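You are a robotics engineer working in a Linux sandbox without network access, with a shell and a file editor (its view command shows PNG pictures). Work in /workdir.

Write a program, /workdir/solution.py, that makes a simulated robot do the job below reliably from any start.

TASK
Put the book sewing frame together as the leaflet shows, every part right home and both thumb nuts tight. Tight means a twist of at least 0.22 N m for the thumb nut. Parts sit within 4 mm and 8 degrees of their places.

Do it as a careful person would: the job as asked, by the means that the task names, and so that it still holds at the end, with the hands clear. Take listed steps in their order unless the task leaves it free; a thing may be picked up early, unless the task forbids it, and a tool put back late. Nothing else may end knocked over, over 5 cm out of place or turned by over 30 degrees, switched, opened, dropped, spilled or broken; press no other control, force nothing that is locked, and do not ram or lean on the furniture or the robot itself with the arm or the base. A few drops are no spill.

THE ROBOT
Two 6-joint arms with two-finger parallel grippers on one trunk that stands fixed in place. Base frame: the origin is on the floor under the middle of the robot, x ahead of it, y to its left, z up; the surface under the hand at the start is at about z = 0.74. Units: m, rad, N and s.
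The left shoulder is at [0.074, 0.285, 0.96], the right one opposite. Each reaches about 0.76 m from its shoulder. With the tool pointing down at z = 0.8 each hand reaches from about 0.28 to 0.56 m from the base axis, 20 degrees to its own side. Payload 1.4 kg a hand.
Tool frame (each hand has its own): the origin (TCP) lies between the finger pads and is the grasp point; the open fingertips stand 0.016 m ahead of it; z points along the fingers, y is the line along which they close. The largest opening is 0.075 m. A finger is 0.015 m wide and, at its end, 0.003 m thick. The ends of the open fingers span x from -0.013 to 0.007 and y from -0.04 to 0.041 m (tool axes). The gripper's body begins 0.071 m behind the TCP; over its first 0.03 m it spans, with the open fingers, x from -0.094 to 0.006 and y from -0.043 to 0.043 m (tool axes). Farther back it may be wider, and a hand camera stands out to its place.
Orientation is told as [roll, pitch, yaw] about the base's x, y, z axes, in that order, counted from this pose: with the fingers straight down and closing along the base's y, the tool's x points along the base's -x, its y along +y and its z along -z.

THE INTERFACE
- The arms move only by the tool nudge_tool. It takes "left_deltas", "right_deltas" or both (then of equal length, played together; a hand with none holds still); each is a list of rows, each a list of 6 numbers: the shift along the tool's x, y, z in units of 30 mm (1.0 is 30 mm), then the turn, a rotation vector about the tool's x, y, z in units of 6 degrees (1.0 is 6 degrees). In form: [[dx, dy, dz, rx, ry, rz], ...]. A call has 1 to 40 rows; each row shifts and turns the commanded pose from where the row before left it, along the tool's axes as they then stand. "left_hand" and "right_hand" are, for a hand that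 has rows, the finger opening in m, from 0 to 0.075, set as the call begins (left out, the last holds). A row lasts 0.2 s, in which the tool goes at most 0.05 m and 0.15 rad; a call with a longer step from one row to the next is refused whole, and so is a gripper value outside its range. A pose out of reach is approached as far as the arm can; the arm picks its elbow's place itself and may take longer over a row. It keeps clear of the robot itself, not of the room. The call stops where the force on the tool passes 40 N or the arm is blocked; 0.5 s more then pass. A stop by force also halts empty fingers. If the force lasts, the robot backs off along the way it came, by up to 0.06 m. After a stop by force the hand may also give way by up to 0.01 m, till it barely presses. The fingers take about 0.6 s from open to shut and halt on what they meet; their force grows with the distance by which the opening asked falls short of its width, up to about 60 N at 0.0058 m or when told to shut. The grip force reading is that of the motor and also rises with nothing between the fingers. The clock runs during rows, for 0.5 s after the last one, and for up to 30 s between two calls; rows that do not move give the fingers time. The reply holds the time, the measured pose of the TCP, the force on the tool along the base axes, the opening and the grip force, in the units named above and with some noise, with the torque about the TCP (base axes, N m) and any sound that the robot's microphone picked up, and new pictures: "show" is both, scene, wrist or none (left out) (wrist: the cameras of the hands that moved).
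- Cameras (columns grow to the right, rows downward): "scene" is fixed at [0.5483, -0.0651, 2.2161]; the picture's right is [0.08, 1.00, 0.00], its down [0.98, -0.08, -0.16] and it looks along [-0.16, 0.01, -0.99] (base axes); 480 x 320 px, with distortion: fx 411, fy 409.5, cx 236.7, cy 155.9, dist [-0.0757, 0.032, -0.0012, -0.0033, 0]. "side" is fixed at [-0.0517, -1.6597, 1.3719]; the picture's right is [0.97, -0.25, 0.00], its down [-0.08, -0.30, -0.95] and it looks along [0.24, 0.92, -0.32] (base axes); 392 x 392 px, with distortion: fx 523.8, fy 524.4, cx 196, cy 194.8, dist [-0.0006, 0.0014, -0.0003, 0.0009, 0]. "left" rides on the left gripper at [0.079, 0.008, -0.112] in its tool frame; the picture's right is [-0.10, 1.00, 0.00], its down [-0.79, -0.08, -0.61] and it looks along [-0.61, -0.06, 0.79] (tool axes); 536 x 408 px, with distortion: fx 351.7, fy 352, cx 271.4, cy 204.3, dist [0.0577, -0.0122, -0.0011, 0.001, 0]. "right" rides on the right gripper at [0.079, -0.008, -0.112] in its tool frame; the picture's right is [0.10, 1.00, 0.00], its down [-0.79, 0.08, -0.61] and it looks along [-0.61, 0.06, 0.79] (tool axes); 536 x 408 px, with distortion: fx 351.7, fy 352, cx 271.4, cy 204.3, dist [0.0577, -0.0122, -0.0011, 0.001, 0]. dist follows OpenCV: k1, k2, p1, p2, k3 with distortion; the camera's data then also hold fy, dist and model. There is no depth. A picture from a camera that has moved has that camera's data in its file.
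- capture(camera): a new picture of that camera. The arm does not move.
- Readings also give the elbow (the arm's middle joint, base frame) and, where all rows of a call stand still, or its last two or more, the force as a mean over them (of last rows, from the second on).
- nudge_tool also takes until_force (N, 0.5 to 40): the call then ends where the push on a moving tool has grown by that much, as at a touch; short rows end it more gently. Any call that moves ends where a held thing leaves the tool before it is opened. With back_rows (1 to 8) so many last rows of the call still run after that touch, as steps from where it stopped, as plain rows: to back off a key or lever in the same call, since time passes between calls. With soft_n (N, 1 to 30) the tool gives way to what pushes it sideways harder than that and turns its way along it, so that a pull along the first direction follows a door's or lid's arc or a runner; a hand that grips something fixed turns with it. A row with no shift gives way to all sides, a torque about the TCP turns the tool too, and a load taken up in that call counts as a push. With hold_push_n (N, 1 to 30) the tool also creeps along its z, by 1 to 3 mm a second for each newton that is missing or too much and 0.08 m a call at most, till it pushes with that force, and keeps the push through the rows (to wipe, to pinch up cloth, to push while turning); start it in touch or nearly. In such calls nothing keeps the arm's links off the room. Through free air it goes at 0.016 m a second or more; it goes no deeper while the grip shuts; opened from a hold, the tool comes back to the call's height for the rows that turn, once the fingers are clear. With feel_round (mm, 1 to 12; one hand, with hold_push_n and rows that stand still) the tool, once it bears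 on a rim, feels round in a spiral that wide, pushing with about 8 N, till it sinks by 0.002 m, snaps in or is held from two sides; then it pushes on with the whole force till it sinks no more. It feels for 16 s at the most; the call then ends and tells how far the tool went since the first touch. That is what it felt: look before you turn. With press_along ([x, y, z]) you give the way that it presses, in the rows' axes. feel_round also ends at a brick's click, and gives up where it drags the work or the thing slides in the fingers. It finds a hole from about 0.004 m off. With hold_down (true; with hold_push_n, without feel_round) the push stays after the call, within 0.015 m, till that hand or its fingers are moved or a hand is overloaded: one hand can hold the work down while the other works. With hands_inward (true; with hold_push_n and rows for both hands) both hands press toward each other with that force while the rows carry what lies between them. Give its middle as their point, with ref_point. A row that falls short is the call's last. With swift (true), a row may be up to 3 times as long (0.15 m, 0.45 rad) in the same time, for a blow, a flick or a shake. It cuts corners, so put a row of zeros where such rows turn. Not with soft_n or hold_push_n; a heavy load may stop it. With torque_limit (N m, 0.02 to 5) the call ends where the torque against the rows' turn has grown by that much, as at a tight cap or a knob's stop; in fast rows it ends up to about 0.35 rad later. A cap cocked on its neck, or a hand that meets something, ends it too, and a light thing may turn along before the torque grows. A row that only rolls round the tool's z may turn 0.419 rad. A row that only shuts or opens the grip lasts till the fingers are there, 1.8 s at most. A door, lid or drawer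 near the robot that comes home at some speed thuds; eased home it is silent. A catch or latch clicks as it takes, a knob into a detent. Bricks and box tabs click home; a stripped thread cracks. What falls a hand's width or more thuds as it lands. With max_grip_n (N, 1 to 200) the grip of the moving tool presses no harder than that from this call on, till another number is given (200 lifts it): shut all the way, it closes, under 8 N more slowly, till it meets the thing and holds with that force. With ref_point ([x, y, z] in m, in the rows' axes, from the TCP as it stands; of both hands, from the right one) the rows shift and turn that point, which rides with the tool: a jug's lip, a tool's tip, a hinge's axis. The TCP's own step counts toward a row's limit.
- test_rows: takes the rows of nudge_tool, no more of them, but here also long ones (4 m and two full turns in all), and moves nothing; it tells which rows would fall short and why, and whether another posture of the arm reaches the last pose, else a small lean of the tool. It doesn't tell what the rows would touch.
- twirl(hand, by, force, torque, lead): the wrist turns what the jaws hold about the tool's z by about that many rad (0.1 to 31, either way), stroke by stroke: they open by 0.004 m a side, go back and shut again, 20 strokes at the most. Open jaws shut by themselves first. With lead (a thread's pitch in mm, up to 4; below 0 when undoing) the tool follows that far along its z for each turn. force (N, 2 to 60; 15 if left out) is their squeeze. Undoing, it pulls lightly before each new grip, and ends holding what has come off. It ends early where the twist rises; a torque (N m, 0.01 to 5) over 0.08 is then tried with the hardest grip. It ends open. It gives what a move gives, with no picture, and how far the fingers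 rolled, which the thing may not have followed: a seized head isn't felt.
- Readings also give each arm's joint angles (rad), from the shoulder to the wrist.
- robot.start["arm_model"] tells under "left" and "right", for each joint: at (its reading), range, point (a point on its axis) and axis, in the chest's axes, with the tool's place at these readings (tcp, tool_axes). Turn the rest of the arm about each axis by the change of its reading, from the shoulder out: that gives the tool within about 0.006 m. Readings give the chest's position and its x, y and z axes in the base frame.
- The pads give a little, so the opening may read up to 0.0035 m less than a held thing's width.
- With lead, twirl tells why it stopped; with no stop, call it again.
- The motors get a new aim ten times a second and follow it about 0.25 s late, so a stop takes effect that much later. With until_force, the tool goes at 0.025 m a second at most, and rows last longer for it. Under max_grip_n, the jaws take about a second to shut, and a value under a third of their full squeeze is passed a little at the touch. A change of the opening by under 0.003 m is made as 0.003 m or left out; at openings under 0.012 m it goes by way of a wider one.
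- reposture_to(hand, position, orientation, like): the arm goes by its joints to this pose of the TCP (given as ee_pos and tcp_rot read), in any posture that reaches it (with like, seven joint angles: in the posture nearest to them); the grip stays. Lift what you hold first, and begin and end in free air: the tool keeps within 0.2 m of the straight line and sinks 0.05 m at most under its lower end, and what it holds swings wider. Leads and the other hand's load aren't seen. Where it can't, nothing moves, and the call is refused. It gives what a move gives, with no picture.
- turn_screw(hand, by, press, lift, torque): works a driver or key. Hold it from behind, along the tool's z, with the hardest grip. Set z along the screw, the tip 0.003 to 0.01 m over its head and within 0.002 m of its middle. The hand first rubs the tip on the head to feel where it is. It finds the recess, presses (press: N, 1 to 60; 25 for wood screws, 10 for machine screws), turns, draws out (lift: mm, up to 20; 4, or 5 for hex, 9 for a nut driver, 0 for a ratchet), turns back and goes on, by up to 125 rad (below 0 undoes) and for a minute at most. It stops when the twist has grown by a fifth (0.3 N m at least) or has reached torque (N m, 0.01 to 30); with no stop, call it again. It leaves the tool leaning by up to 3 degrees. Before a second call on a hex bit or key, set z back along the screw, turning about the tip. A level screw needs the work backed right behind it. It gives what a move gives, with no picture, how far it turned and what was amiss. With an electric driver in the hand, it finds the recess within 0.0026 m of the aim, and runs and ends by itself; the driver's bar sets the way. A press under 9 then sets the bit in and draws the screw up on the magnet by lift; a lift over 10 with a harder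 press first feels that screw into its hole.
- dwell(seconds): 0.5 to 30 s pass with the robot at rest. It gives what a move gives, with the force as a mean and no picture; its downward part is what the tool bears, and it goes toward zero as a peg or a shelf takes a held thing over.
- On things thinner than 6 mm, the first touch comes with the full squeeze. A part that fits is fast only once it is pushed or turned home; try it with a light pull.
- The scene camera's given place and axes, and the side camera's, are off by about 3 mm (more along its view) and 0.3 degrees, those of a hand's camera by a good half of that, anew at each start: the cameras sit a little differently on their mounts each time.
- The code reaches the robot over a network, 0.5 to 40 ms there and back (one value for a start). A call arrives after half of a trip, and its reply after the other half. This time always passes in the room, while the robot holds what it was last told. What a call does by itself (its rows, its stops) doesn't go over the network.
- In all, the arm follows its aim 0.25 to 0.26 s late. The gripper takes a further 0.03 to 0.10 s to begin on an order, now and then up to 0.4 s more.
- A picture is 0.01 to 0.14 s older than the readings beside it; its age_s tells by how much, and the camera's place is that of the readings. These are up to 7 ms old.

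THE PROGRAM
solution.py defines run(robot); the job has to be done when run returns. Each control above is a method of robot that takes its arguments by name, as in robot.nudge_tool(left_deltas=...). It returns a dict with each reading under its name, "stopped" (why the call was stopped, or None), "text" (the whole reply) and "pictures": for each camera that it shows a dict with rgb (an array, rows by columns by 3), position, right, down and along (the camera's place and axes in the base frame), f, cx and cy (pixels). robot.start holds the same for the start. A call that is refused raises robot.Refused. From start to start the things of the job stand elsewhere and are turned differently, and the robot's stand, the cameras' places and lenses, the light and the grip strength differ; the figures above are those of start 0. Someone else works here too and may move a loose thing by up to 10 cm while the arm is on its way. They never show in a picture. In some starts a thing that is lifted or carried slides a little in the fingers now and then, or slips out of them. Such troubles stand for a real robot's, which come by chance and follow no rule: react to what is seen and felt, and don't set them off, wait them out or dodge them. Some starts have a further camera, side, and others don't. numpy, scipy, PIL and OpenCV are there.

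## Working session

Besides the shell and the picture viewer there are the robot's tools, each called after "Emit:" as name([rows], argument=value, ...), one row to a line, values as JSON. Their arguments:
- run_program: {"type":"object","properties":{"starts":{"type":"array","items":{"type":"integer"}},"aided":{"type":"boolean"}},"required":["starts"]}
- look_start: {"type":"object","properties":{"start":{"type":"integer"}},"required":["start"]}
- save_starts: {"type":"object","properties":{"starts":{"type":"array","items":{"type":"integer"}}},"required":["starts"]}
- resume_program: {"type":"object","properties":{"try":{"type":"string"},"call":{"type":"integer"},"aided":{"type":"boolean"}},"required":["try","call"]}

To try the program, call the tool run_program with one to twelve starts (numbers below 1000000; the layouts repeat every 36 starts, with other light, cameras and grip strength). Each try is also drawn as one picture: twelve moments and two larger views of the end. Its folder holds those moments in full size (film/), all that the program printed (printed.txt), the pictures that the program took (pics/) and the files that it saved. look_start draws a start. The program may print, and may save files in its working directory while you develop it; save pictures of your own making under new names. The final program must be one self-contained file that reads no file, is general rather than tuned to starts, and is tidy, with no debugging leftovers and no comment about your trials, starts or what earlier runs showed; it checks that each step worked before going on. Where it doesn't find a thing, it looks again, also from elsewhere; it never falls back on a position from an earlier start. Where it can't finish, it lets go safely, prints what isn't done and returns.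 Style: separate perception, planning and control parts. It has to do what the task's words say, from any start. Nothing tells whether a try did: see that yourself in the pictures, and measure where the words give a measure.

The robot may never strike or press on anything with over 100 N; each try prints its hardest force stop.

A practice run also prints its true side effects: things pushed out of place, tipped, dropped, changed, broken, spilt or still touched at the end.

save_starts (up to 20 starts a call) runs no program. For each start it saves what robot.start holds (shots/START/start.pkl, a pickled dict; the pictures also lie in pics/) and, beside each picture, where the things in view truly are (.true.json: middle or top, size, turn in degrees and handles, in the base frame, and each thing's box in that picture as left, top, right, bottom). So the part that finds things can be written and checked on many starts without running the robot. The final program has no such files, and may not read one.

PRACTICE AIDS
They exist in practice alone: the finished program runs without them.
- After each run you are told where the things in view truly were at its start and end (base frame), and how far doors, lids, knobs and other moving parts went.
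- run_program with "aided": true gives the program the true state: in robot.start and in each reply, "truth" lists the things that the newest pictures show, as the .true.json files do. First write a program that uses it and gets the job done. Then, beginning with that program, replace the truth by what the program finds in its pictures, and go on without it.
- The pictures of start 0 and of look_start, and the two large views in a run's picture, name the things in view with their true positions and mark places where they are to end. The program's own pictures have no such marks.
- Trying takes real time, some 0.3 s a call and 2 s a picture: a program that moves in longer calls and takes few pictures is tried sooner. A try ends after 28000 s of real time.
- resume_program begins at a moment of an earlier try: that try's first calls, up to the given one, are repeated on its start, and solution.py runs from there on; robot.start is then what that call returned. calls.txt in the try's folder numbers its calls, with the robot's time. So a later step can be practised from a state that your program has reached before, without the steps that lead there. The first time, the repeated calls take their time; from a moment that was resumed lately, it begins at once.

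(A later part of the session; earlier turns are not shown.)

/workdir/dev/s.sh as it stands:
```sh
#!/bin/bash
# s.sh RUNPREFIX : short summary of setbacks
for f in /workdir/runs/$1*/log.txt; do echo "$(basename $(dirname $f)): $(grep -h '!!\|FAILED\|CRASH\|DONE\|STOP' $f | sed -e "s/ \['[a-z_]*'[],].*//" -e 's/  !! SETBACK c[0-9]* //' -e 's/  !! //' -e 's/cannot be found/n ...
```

Emit:
run_program(starts=[5,6,19,20,21,23,24,26], aided=true)

```text
start 5: the program ran to its end; ended at 832 s after 513 calls; force stops 0; side effects: none; picture: runs/039_start5/film.png
truly, at the start (base frame, m): frame bed middle [0.52, 0.032, 0.753], turned -81.0 degrees; tape anchor middle [0.453, 0.313, 0.773], turned -91.0 degrees; tape hanger middle [0.62, 0.454, 0.747], turned 88.0 degrees; tape anchor middle [0.452, 0.253, 0.773], turned -91.0 degrees; tape hanger middle [0.329, 0.244, 0.747], turned -135.0 degrees; tape anchor middle [0.488, -0.303, 0.773], turned -105.0 degrees; tape hanger middle [0.407, -0.226, 0.747], turned 5.0 degrees; tape anchor middle [0.503, -0.245, 0.773], turned -105.0 degrees; tape hanger middle [0.634, -0.481, 0.747], turned -172.0 degrees; upright middle [0.53, 0.373, 0.84], turned -91.0 degrees; height collar middle [0.457, 0.375, 0.778], turned -91.0 degrees; upright middle [0.545, -0.382, 0.84], turned -105.0 degrees; height collar middle [0.474, -0.363, 0.778], turned -105.0 degrees; crossbar middle [0.321, 0.025, 0.748], turned -79.0 degrees; thumb nut middle [0.304, 0.341, 0.749], turned -63.0 degrees; thumb nut middle [0.388, -0.323, 0.749], turned 91.0 degrees
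truly, at the end (base frame, m): frame bed middle [0.434, 0.037, 0.753], turned -79.0 degrees; tape anchor middle [0.378, 0.109, 0.771], turned -79.0 degrees; tape hanger middle [0.347, 0.463, 0.747], turned -163.0 degrees; tape anchor middle [0.39, 0.057, 0.771], turned -79.0 degrees; tape hanger middle [0.329, 0.244, 0.747], turned -135.0 degrees; tape anchor middle [0.41, -0.05, 0.771], turned -79.0 degrees; tape hanger middle [0.407, -0.226, 0.747], turned 5.0 degrees; tape anchor middle [0.4, 0.002, 0.771], turned -79.0 degrees; tape hanger middle [0.848, -0.384, 0.747], turned -118.0 degrees; upright middle [0.369, 0.159, 0.838], turned -80.0 degrees; height collar middle [0.369, 0.159, 0.886], turned 124.0 degrees; upright middle [0.42, -0.1, 0.838], turned 11.0 degrees; height collar middle [0.421, -0.101, 0.886], turned -68.0 degrees; crossbar middle [0.393, 0.03, 0.904], turned -79.0 degrees; thumb nut middle [0.369, 0.159, 0.928], turned -124.0 degrees; thumb nut middle [0.388, -0.323, 0.749], turned 91.0 degrees

start 6: the program ran to its end; ended at 2035 s after 1016 calls; force stops 0; side effects: none; picture: runs/039_start6/film.png
truly, at the start (base frame, m): frame bed middle [0.611, 0.065, 0.753], turned -90.0 degrees; tape anchor middle [0.46, 0.337, 0.773], turned -92.0 degrees; tape hanger middle [0.532, 0.541, 0.747], turned -68.0 degrees; tape anchor middle [0.458, 0.277, 0.773], turned -92.0 degrees; tape hanger middle [0.613, 0.338, 0.747], turned -137.0 degrees; tape anchor middle [0.404, -0.257, 0.773], turned -70.0 degrees; tape hanger middle [0.331, -0.079, 0.747], turned 50.0 degrees; tape anchor middle [0.383, -0.2, 0.773], turned -70.0 degrees; tape hanger middle [0.588, -0.238, 0.747], turned -107.0 degrees; upright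 middle [0.537, 0.397, 0.84], turned -92.0 degrees; height collar middle [0.464, 0.399, 0.778], turned -92.0 degrees; upright middle [0.495, -0.29, 0.84], turned -70.0 degrees; height collar middle [0.427, -0.315, 0.778], turned -70.0 degrees; crossbar middle [0.383, 0.152, 0.748], turned 97.0 degrees; thumb nut middle [0.681, 0.32, 0.749], turned 2.0 degrees; thumb nut middle [0.42, -0.09, 0.749], turned -73.0 degrees
truly, at the end (base frame, m): frame bed middle [0.437, 0.042, 0.753], turned -85.0 degrees; tape anchor middle [0.39, 0.119, 0.771], turned -85.0 degrees; tape hanger middle [0.377, 0.589, 0.747], turned -100.0 degrees; tape anchor middle [0.396, 0.065, 0.771], turned -85.0 degrees; tape hanger middle [0.462, 0.531, 0.747], turned -154.0 degrees; tape anchor middle [0.404, -0.043, 0.771], turned -85.0 degrees; tape hanger middle [0.343, -0.327, 0.747], turned -1.0 degrees; tape anchor middle [0.4, 0.011, 0.771], turned -85.0 degrees; tape hanger middle [0.361, -0.436, 0.749], turned 40.0 degrees; upright middle [0.386, 0.17, 0.838], turned 95.0 degrees; height collar middle [0.464, 0.399, 0.778], turned -92.0 degrees; upright middle [0.409, -0.094, 0.838], turned 5.0 degrees; height collar middle [0.132, 0.133, 0.056], turned -178.0 degrees; crossbar middle [0.359, 0.401, 0.748], turned -95.0 degrees; thumb nut middle [0.681, 0.32, 0.749], turned 2.0 degrees; thumb nut middle [0.413, -0.198, 0.777], turned -87.0 degrees

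start 19: the program ran to its end; ended at 1046 s after 648 calls; force stops 0; side effects: none; picture: runs/039_start19/film.png
truly, at the start (base frame, m): frame bed middle [0.525, 0.023, 0.753], turned -95.0 degrees; tape anchor middle [0.369, 0.34, 0.773], turned -86.0 degrees; tape hanger middle [0.271, 0.301, 0.747], turned -163.0 degrees; tape anchor middle [0.373, 0.28, 0.773], turned -86.0 degrees; tape hanger middle [0.309, 0.134, 0.747], turned 12.0 degrees; tape anchor middle [0.309, -0.23, 0.773], turned -90.0 degrees; tape hanger middle [0.5, -0.397, 0.747], turned 51.0 degrees; tape anchor middle [0.309, -0.17, 0.773], turned -90.0 degrees; tape hanger middle [0.62, -0.324, 0.747], turned -113.0 degrees; upright middle [0.44, 0.407, 0.84], turned -86.0 degrees; height collar middle [0.367, 0.402, 0.778], turned -86.0 degrees; upright middle [0.384, -0.292, 0.84], turned -90.0 degrees; height collar middle [0.311, -0.292, 0.778], turned -90.0 degrees; crossbar middle [0.387, 0.064, 0.748], turned -87.0 degrees; thumb nut middle [0.581, 0.242, 0.749], turned 157.0 degrees; thumb nut middle [0.24, -0.268, 0.749], turned -167.0 degrees
truly, at the end (base frame, m): frame bed middle [0.434, 0.06, 0.753], turned -92.0 degrees; tape anchor middle [0.396, 0.142, 0.771], turned -92.0 degrees; tape hanger middle [0.271, 0.301, 0.747], turned -163.0 degrees; tape anchor middle [0.395, 0.088, 0.771], turned -92.0 degrees; tape hanger middle [0.309, 0.134, 0.747], turned 12.0 degrees; tape anchor middle [0.391, -0.02, 0.771], turned -92.0 degrees; tape hanger middle [0.5, -0.397, 0.747], turned 51.0 degrees; tape anchor middle [0.393, 0.033, 0.771], turned -92.0 degrees; tape hanger middle [0.339, -0.466, 0.747], turned -53.0 degrees; upright middle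 [0.397, 0.193, 0.838], turned 89.0 degrees; height collar middle [0.398, 0.193, 0.886], turned 133.0 degrees; upright middle [0.389, -0.071, 0.838], turned -2.0 degrees; height collar middle [0.39, -0.072, 0.886], turned 21.0 degrees; crossbar middle [0.392, 0.062, 0.904], turned -92.0 degrees; thumb nut middle [0.459, 0.171, 0.784], turned -104.0 degrees; thumb nut middle [0.24, -0.268, 0.749], turned -167.0 degrees

start 20: the program ran to its end; ended at 938 s after 619 calls; force stops 0; side effects: none; picture: runs/039_start20/film.png
truly, at the start (base frame, m): frame bed middle [0.602, 0.004, 0.753], turned -83.0 degrees; tape anchor middle [0.465, 0.326, 0.773], turned -86.0 degrees; tape hanger middle [0.671, 0.369, 0.747], turned -129.0 degrees; tape anchor middle [0.47, 0.267, 0.773], turned -86.0 degrees; tape hanger middle [0.426, 0.178, 0.747], turned 172.0 degrees; tape anchor middle [0.45, -0.337, 0.773], turned -78.0 degrees; tape hanger middle [0.337, -0.088, 0.747], turned 81.0 degrees; tape anchor middle [0.438, -0.279, 0.773], turned -78.0 degrees; tape hanger middle [0.672, -0.227, 0.747], turned 6.0 degrees; upright middle [0.535, 0.394, 0.84], turned -86.0 degrees; height collar middle [0.463, 0.388, 0.778], turned -86.0 degrees; upright middle [0.536, -0.383, 0.84], turned -78.0 degrees; height collar middle [0.464, -0.398, 0.778], turned -78.0 degrees; crossbar middle [0.423, -0.023, 0.748], turned 96.0 degrees; thumb nut middle [0.368, 0.334, 0.749], turned -59.0 degrees; thumb nut middle [0.362, -0.242, 0.749], turned 93.0 degrees
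truly, at the end (base frame, m): frame bed middle [0.447, 0.027, 0.753], turned -86.0 degrees; tape anchor middle [0.401, 0.105, 0.771], turned -86.0 degrees; tape hanger middle [0.368, 0.523, 0.747], turned -122.0 degrees; tape anchor middle [0.405, 0.051, 0.771], turned -86.0 degrees; tape hanger middle [0.351, 0.275, 0.747], turned -150.0 degrees; tape anchor middle [0.412, -0.057, 0.771], turned -86.0 degrees; tape hanger middle [0.356, -0.161, 0.747], turned -161.0 degrees; tape anchor middle [0.409, -0.002, 0.771], turned -86.0 degrees; tape hanger middle [0.374, -0.547, 0.747], turned 108.0 degrees; upright middle [0.398, 0.156, 0.838], turned -86.0 degrees; height collar middle [0.399, 0.156, 0.886], turned -101.0 degrees; upright middle [0.416, -0.108, 0.838], turned -86.0 degrees; height collar middle [0.416, -0.109, 0.886], turned 48.0 degrees; crossbar middle [0.406, 0.024, 0.904], turned 94.0 degrees; thumb nut middle [0.397, 0.156, 0.921], turned -64.0 degrees; thumb nut middle [0.362, -0.242, 0.749], turned 93.0 degrees

start 21: the program ran to its end; ended at 2431 s after 935 calls; force stops 0; side effects: none; picture: runs/039_start21/film.png
truly, at the start (base frame, m): frame bed middle [0.53, 0.064, 0.753], turned -102.0 degrees; tape anchor middle [0.551, 0.356, 0.773], turned -78.0 degrees; tape hanger middle [0.445, 0.294, 0.747], turned 93.0 degrees; tape anchor middle [0.563, 0.297, 0.773], turned -78.0 degrees; tape hanger middle [0.364, 0.203, 0.747], turned -26.0 degrees; tape anchor middle [0.428, -0.257, 0.773], turned -93.0 degrees; tape hanger middle [0.583, -0.272, 0.747], turned -73.0 degrees; tape anchor middle [0.431, -0.197, 0.773], turned -93.0 degrees; tape hanger middle [0.34, -0.368, 0.747], turned 76.0 degrees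; upright middle [0.612, 0.432, 0.84], turned -78.0 degrees; height collar middle [0.541, 0.417, 0.778], turned -78.0 degrees; upright middle [0.499, -0.323, 0.84], turned -93.0 degrees; height collar middle [0.426, -0.319, 0.778], turned -93.0 degrees; crossbar middle [0.361, -0.023, 0.748], turned -92.0 degrees; thumb nut middle [0.347, 0.407, 0.749], turned 150.0 degrees; thumb nut middle [0.325, -0.264, 0.749], turned 69.0 degrees
truly, at the end (base frame, m): frame bed middle [0.444, 0.043, 0.753], turned -98.0 degrees; tape anchor middle [0.415, 0.13, 0.771], turned -98.0 degrees; tape hanger middle [0.445, 0.294, 0.747], turned 93.0 degrees; tape anchor middle [0.407, 0.075, 0.771], turned -98.0 degrees; tape hanger middle [0.367, 0.205, 0.747], turned -20.0 degrees; tape anchor middle [0.393, -0.032, 0.771], turned -98.0 degrees; tape hanger middle [0.583, -0.272, 0.747], turned -73.0 degrees; tape anchor middle [0.401, 0.022, 0.771], turned -98.0 degrees; tape hanger middle [0.34, -0.368, 0.747], turned 76.0 degrees; upright middle [0.422, 0.18, 0.838], turned -98.0 degrees; height collar middle [0.541, 0.418, 0.778], turned -78.0 degrees; upright middle [0.407, -0.084, 0.848], turned -98.0 degrees; height collar middle [0.426, -0.318, 0.778], turned -93.0 degrees; crossbar middle [0.452, 0.483, 0.748], turned 67.0 degrees; thumb nut middle [0.347, 0.407, 0.749], turned 150.0 degrees; thumb nut middle [0.325, -0.264, 0.749], turned 69.0 degrees

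start 23: the program ran to its end; ended at 822 s after 550 calls; force stops 0; side effects: none; picture: runs/039_start23/film.png
truly, at the start (base frame, m): frame bed middle [0.462, 0.085, 0.753], turned -100.0 degrees; tape anchor middle [0.311, 0.397, 0.773], turned -83.0 degrees; tape hanger middle [0.395, 0.595, 0.747], turned -68.0 degrees; tape anchor middle [0.318, 0.337, 0.773], turned -83.0 degrees; tape hanger middle [0.291, 0.548, 0.747], turned -17.0 degrees; tape anchor middle [0.398, -0.203, 0.773], turned -107.0 degrees; tape hanger middle [0.611, -0.131, 0.747], turned -56.0 degrees; tape anchor middle [0.416, -0.146, 0.773], turned -107.0 degrees; tape hanger middle [0.496, -0.351, 0.747], turned 94.0 degrees; upright middle [0.378, 0.467, 0.84], turned -83.0 degrees; height collar middle [0.306, 0.458, 0.778], turned -83.0 degrees; upright middle [0.451, -0.285, 0.84], turned -107.0 degrees; height collar middle [0.381, -0.263, 0.778], turned -107.0 degrees; crossbar middle [0.276, 0.04, 0.748], turned -86.0 degrees; thumb nut middle [0.524, 0.332, 0.749], turned -158.0 degrees; thumb nut middle [0.238, -0.155, 0.749], turned 58.0 degrees
truly, at the end (base frame, m): frame bed middle [0.462, 0.085, 0.753], turned -100.0 degrees; tape anchor middle [0.436, 0.172, 0.771], turned -100.0 degrees; tape hanger middle [0.349, -0.1, 0.747], turned -55.0 degrees; tape anchor middle [0.427, 0.118, 0.771], turned -100.0 degrees; tape hanger middle [0.319, 0.561, 0.747], turned -107.0 degrees; tape anchor middle [0.408, 0.011, 0.771], turned -100.0 degrees; tape hanger middle [0.34, 0.205, 0.747], turned 170.0 degrees; tape anchor middle [0.417, 0.065, 0.771], turned -100.0 degrees; tape hanger middle [0.354, -0.45, 0.747], turned 0.0 degrees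; upright middle [0.445, 0.222, 0.838], turned -101.0 degrees; height collar middle [0.446, 0.223, 0.886], turned 147.0 degrees; upright middle [0.399, -0.039, 0.838], turned -11.0 degrees; height collar middle [0.4, -0.038, 0.886], turned -32.0 degrees; crossbar middle [0.421, 0.092, 0.904], turned -100.0 degrees; thumb nut middle [0.445, 0.222, 0.928], turned -123.0 degrees; thumb nut middle [0.238, -0.155, 0.749], turned 58.0 degrees

start 24: the program ran to its end; ended at 618 s after 436 calls; force stops 0; side effects: none; picture: runs/039_start24/film.png
truly, at the start (base frame, m): frame bed middle [0.553, 0.101, 0.753], turned -122.0 degrees; tape anchor middle [0.451, 0.389, 0.773], turned -93.0 degrees; tape hanger middle [0.437, 0.575, 0.747], turned -137.0 degrees; tape hanger middle [0.359, 0.497, 0.747], turned -153.0 degrees; tape anchor middle [0.537, -0.273, 0.773], turned -77.0 degrees; tape hanger middle [0.391, -0.274, 0.747], turned -171.0 degrees; tape anchor middle [0.524, -0.215, 0.773], turned -77.0 degrees; tape hanger middle [0.449, -0.238, 0.747], turned -16.0 degrees; upright middle [0.529, 0.446, 0.84], turned -93.0 degrees; height collar middle [0.456, 0.45, 0.778], turned -93.0 degrees; upright middle [0.625, -0.317, 0.84], turned -77.0 degrees; height collar middle [0.553, -0.333, 0.778], turned -77.0 degrees; crossbar middle [0.347, 0.157, 0.748], turned -92.0 degrees; thumb nut middle [0.596, 0.325, 0.749], turned -176.0 degrees; thumb nut middle [0.444, -0.167, 0.749], turned -31.0 degrees; parts stand middle [0.488, 0.387, 0.754], turned -93.0 degrees
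truly, at the end (base frame, m): frame bed middle [0.463, 0.011, 0.753], turned -108.0 degrees; tape anchor middle [0.45, 0.101, 0.771], turned -108.0 degrees; tape hanger middle [0.437, 0.575, 0.747], turned -137.0 degrees; tape hanger middle [0.359, 0.497, 0.747], turned -153.0 degrees; tape anchor middle [0.399, -0.053, 0.771], turned -108.0 degrees; tape hanger middle [0.391, -0.274, 0.747], turned -171.0 degrees; tape anchor middle [0.416, -0.002, 0.771], turned -108.0 degrees; tape hanger middle [0.449, -0.238, 0.747], turned -16.0 degrees; upright middle [0.466, 0.149, 0.838], turned -109.0 degrees; height collar middle [0.465, 0.15, 0.886], turned -107.0 degrees; upright middle [0.383, -0.101, 0.838], turned -18.0 degrees; height collar middle [0.384, -0.102, 0.886], turned -105.0 degrees; crossbar middle [0.424, 0.025, 0.904], turned -108.0 degrees; thumb nut middle [0.466, 0.149, 0.928], turned -177.0 degrees; thumb nut middle [0.41, -0.179, 0.749], turned -30.0 degrees; parts stand middle [0.488, 0.386, 0.754], turned -93.0 degrees

start 26: the program ran to its end; ended at 793 s after 524 calls; force stops 0; side effects: none; picture: runs/039_start26/film.png
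truly, at the start (base frame, m): frame bed middle [0.488, -0.075, 0.753], turned -85.0 degrees; tape anchor middle [0.428, 0.274, 0.773], turned -108.0 degrees; tape hanger middle [0.241, 0.063, 0.747], turned 84.0 degrees; tape anchor middle [0.41, 0.217, 0.773], turned -108.0 degrees; tape hanger middle [0.298, 0.23, 0.747], turned 7.0 degrees; tape anchor middle [0.349, -0.381, 0.773], turned -102.0 degrees; tape hanger middle [0.248, -0.094, 0.747], turned -100.0 degrees; tape anchor middle [0.362, -0.323, 0.773], turned -102.0 degrees; tape hanger middle [0.562, -0.378, 0.747], turned 175.0 degrees; upright middle [0.519, 0.31, 0.84], turned -108.0 degrees; height collar middle [0.449, 0.332, 0.778], turned -108.0 degrees; upright middle [0.409, -0.458, 0.84], turned -102.0 degrees; height collar middle [0.338, -0.442, 0.778], turned -102.0 degrees; crossbar middle [0.331, -0.005, 0.748], turned 95.0 degrees; thumb nut middle [0.291, 0.301, 0.749], turned -139.0 degrees; thumb nut middle [0.263, -0.385, 0.749], turned 71.0 degrees
truly, at the end (base frame, m): frame bed middle [0.434, -0.053, 0.753], turned -88.0 degrees; tape anchor middle [0.391, 0.027, 0.771], turned -88.0 degrees; tape hanger middle [0.322, 0.493, 0.748], turned 41.0 degrees; tape anchor middle [0.393, -0.027, 0.771], turned -88.0 degrees; tape hanger middle [0.268, 0.549, 0.747], turned -168.0 degrees; tape anchor middle [0.397, -0.136, 0.771], turned -88.0 degrees; tape hanger middle [0.243, -0.002, 0.747], turned -178.0 degrees; tape anchor middle [0.396, -0.081, 0.771], turned -88.0 degrees; tape hanger middle [0.562, -0.378, 0.747], turned 175.0 degrees; upright middle [0.389, 0.077, 0.838], turned -88.0 degrees; height collar middle [0.388, 0.077, 0.886], turned -88.0 degrees; upright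 middle [0.399, -0.187, 0.838], turned -88.0 degrees; height collar middle [0.4, -0.187, 0.886], turned 25.0 degrees; crossbar middle [0.394, -0.055, 0.904], turned 92.0 degrees; thumb nut middle [0.389, 0.077, 0.928], turned 70.0 degrees; thumb nut middle [0.263, -0.385, 0.749], turned 71.0 degrees
```

```bash
cd /workdir; dev/s.sh 039
```

```text
039_start19:  | DROP anchor[391 -28 805] | p47 dropped | 210 nudge_tool ['stopped in row 24 (right hand): held thing left tool; commanded pose is now measured one'] | p51 right arm stopped: stopped in row 24 (right hand): held thing left tool; commanded pose is now measured on | DROP upright[390 -82 876] | p89 dropped | 538 nudge_tool ['stopped in row 6 (left hand): held thing left tool; commanded pose is now measured one'] | p138 left arm stopped: stopped in row 6 (left hand): held thing left tool; commanded pose is now measured one | 563 nudge_tool ['stopped in row 5 (right hand): held thing left tool; commanded pose is now measured one'] | p143 right arm stopped: stopped in row 5 (right hand): held thing left tool; commanded pose is now measured on | DROP nut[399 192 961] | 621 nudge_tool ['heard: thud'] | p156 dropped | p159 nut untakeable+++ | = FAILED nut untakeable
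039_start20:  | DROP crossbar[418 -26 749] | p38 dropped | p39 crossbar gone | DROP collar[470 356 836] | p126 dropped | DROP nut[379 336 812] | p146 dropped | = STOP
039_start21:  | DROP crossbar[334  43 795] | p18 dropped | DROP anchor[ 428 -256  785] | p48 dropped | DROP upright[388 -82 878] | p85 dropped | p122 a upright nf+++ | = FAILED a upright nf
039_start23:  | DROP hanger[396 119 811] | p22 dropped | DROP upright[438 293 881] | p82 dropped | DROP crossbar[279  35 803] | p128 dropped | DROP nut[518 330 755] | p142 dropped | = STOP
039_start24:  | DROP nut[ 407 -178  775] | p17 dropped | DROP upright[514 302 886] | p56 dropped | DROP collar[ 404 -106  981] | 311 nudge_tool ['heard: thud'] | p85 dropped | = STOP
039_start26:  | DROP hanger[387 274 805] | p22 dropped | DROP crossbar[306 -64 767] | p37 dropped | DROP upright[504 271 873] | p78 dropped | DROP upright[ 419 -250  900] | p94 dropped | = STOP
039_start5:  | 60 nudge_tool ['heard: thud', 'stopped in row 6 (right hand): held thing left tool; commanded pose is now meas | p19 right arm stopped: stopped in row 6 (right hand): held thing left tool; commanded pose is now measured one | DROP upright[ 544 -357  868] | p88 dropped | p98 collar gone | DROP crossbar[392 -12 960] | p119 dropped | p123 crossbar lies otherwise than it seemed | = STOP
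039_start6:  | DROP hanger[ 339 -374  879] | p16 dropped | p19 hanger gone | DROP nut[ 417 -197  853] | p28 dropped | DROP upright[470 235 906] | p87 dropped | DROP collar[409 -92 968] | 494 nudge_tool ['heard: thud, thud'] | 495 nudge_tool ['heard: thud'] | p125 dropped | p156 a collar nf+++ | = FAILED a collar nf
```

```bash
cd /workdir && grep -B7 -A2 'held thing left the tool; the commanded pose is now the measured one.\]' runs/039_start5/log.txt | grep -v 'stand True\|bed True\|SETBACK' | cut -c1-200; grep -A1 'SETBACK' runs/039_start5/log.txt | head -1 | grep -o "\['.*"; echo; grep '> pick\|> put\|> insert\|shut\|tips\|SETBACK' runs/039_start19/log.txt | grep -B4 -A1 'SETBACK.*left the tool' | sed 's/: stopped in.*measured one//' | cut -c1-200
```

```text
  > pick c47 p16 hanger[ 634 -482  747] right w0.02 risk 0 askew 0 cost 3.7 endtilt 0.20
    p17r upright True 0.92/14 [-1.1 -0.1 -1.4] [-0.1 -0.1 -0.1] err [-0.4 -0.6  0. ] tilt 0/0 yaw -105/-105.0
    p17r hanger True 0.86/91 [ 1.4 -0.6 -2.1] [ 0.1 -0.1  0.1] err [-0.8 -1.8 -0.3] tilt 79/79 yaw -172/-172.0
    p18r hanger True 0.86/84 [-0.2 -0.6 -0.1] [-0.1  0.  -0. ] err [-1.  -2.1 -0.3] tilt 79/79 yaw -172/-172.0
    shut 0.0182 57.8
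    p19r* hanger True 0.81/58 [-2.1 -0.6  0.5] [-1.9  2.8  1.7] err [ 1.5 -0.8 -0.6] tilt 78/80 yaw -169/-171.0
  > put_down c59 p19 right [ 366 -420  742]
  !! 60 nudge_tool ['heard: thud', 'stopped in row 6 (right hand): the held thing left the tool; the commanded pose is now the measured one']
    shut 0.0 39.7
['move_aside', 'put_down', 'go', 'travel', 'follow']

    shut 0.0 40.4
  > pick c197 p48 anchor[408 -28 768] right w0.028 risk 0 askew 0 cost 2.5 endtilt -0.08
    shut 0.0272 53.4
  > put_down c209 p51 right [ 281 -542  742]
  !! SETBACK c210 p51 the right arm stopped ['fit', 'take', 'move_aside', 'put_down', 'go', 'travel', 'follow']
    shut 0.0 40.5
--
    shut 0.0288 52.9
  > insert c512 p131 left upright[396 190 838] [  0   0 128]
  > pick c528 p136 crossbar[250  40 748] left w0.028 risk 0 askew 0 cost 0.3 endtilt 0.40
    shut 0.0272 52.9
  !! SETBACK c538 p138 the left arm stopped ['fit', 'take', 'pick', 'line', 'follow']
    shut 0.0 38.3
  > pick c549 p140 crossbar[251  40 748] right w0.028 risk 0 askew 0 cost 0.4 endtilt 0.64
    shut 0.0274 53.0
  > insert c562 p143 right bed[434  58 753] [  0 -40 156]
  !! SETBACK c563 p143 the right arm stopped ['fit', 'insert', 'go', 'travel', 'follow']
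    shut 0.0 40.9
```

```bash
cd /workdir; wc -l src/*; ls dev; ls runs | tail -20
```

```text
   160 src/a_basics.py
   172 src/b_shapes.py
   171 src/c_parts.py
   165 src/d_vision.py
   163 src/e_world.py
   102 src/f_eyes.py
   479 src/g_bench.py
   256 src/h_plan.py
   181 src/i_plan.py
   191 src/k_arm.py
    50 src/l_fitting.py
   355 src/m_hands.py
   265 src/p_job.py
  2710 total
build.sh
c1.pkl
c1.py
c2.py
c3.pkl
c3.py
c4.py
c5.py
c6.py
c7.py
cases_upright.pkl
crop.py
dbg.py
e1.py
e10r.py
e11r.py
e12r.py
e13r.py
e14r.py
e15.py
e2.py
e3.py
e4.py
e5.py
e6.py
e7.py
e7r.py
e8r.py
e9r.py
ed.py
fallback_036.py
g1.py
g2.pkl
g2.py
g3.py
g4.py
g5.py
hcases.pkl
htrue.pkl
l.sh
land.py
lay.py
lib0.py
mall.sh
mh.sh
mock.py
mont.py
p6.py
rp.py
s.sh
src_036
t1.py
t10.py
t11.py
t12.py
t13.py
t14.py
t15.py
t16.py
t17.py
t18.py
t19.py
t2.py
t20.py
t21.py
t22.py
t22a.py
t23.py
t24.py
t25.py
t25a.py
t26.py
t27.py
t28.py
t29.py
t3.py
t30.py
t31.py
t32.py
t33.py
t34.py
t35.py
t4.py
t5.py
t6.py
t7.py
t8.py
t9.py
tr.py
vis0.py
035_start97
036_start109
036_start112
037_start92
038_start1
038_start10
038_start12
038_start13
038_start18
038_start3
038_start30
038_start5
039_start19
039_start20
039_start21
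039_start23
039_start24
039_start26
039_start5
039_start6
```

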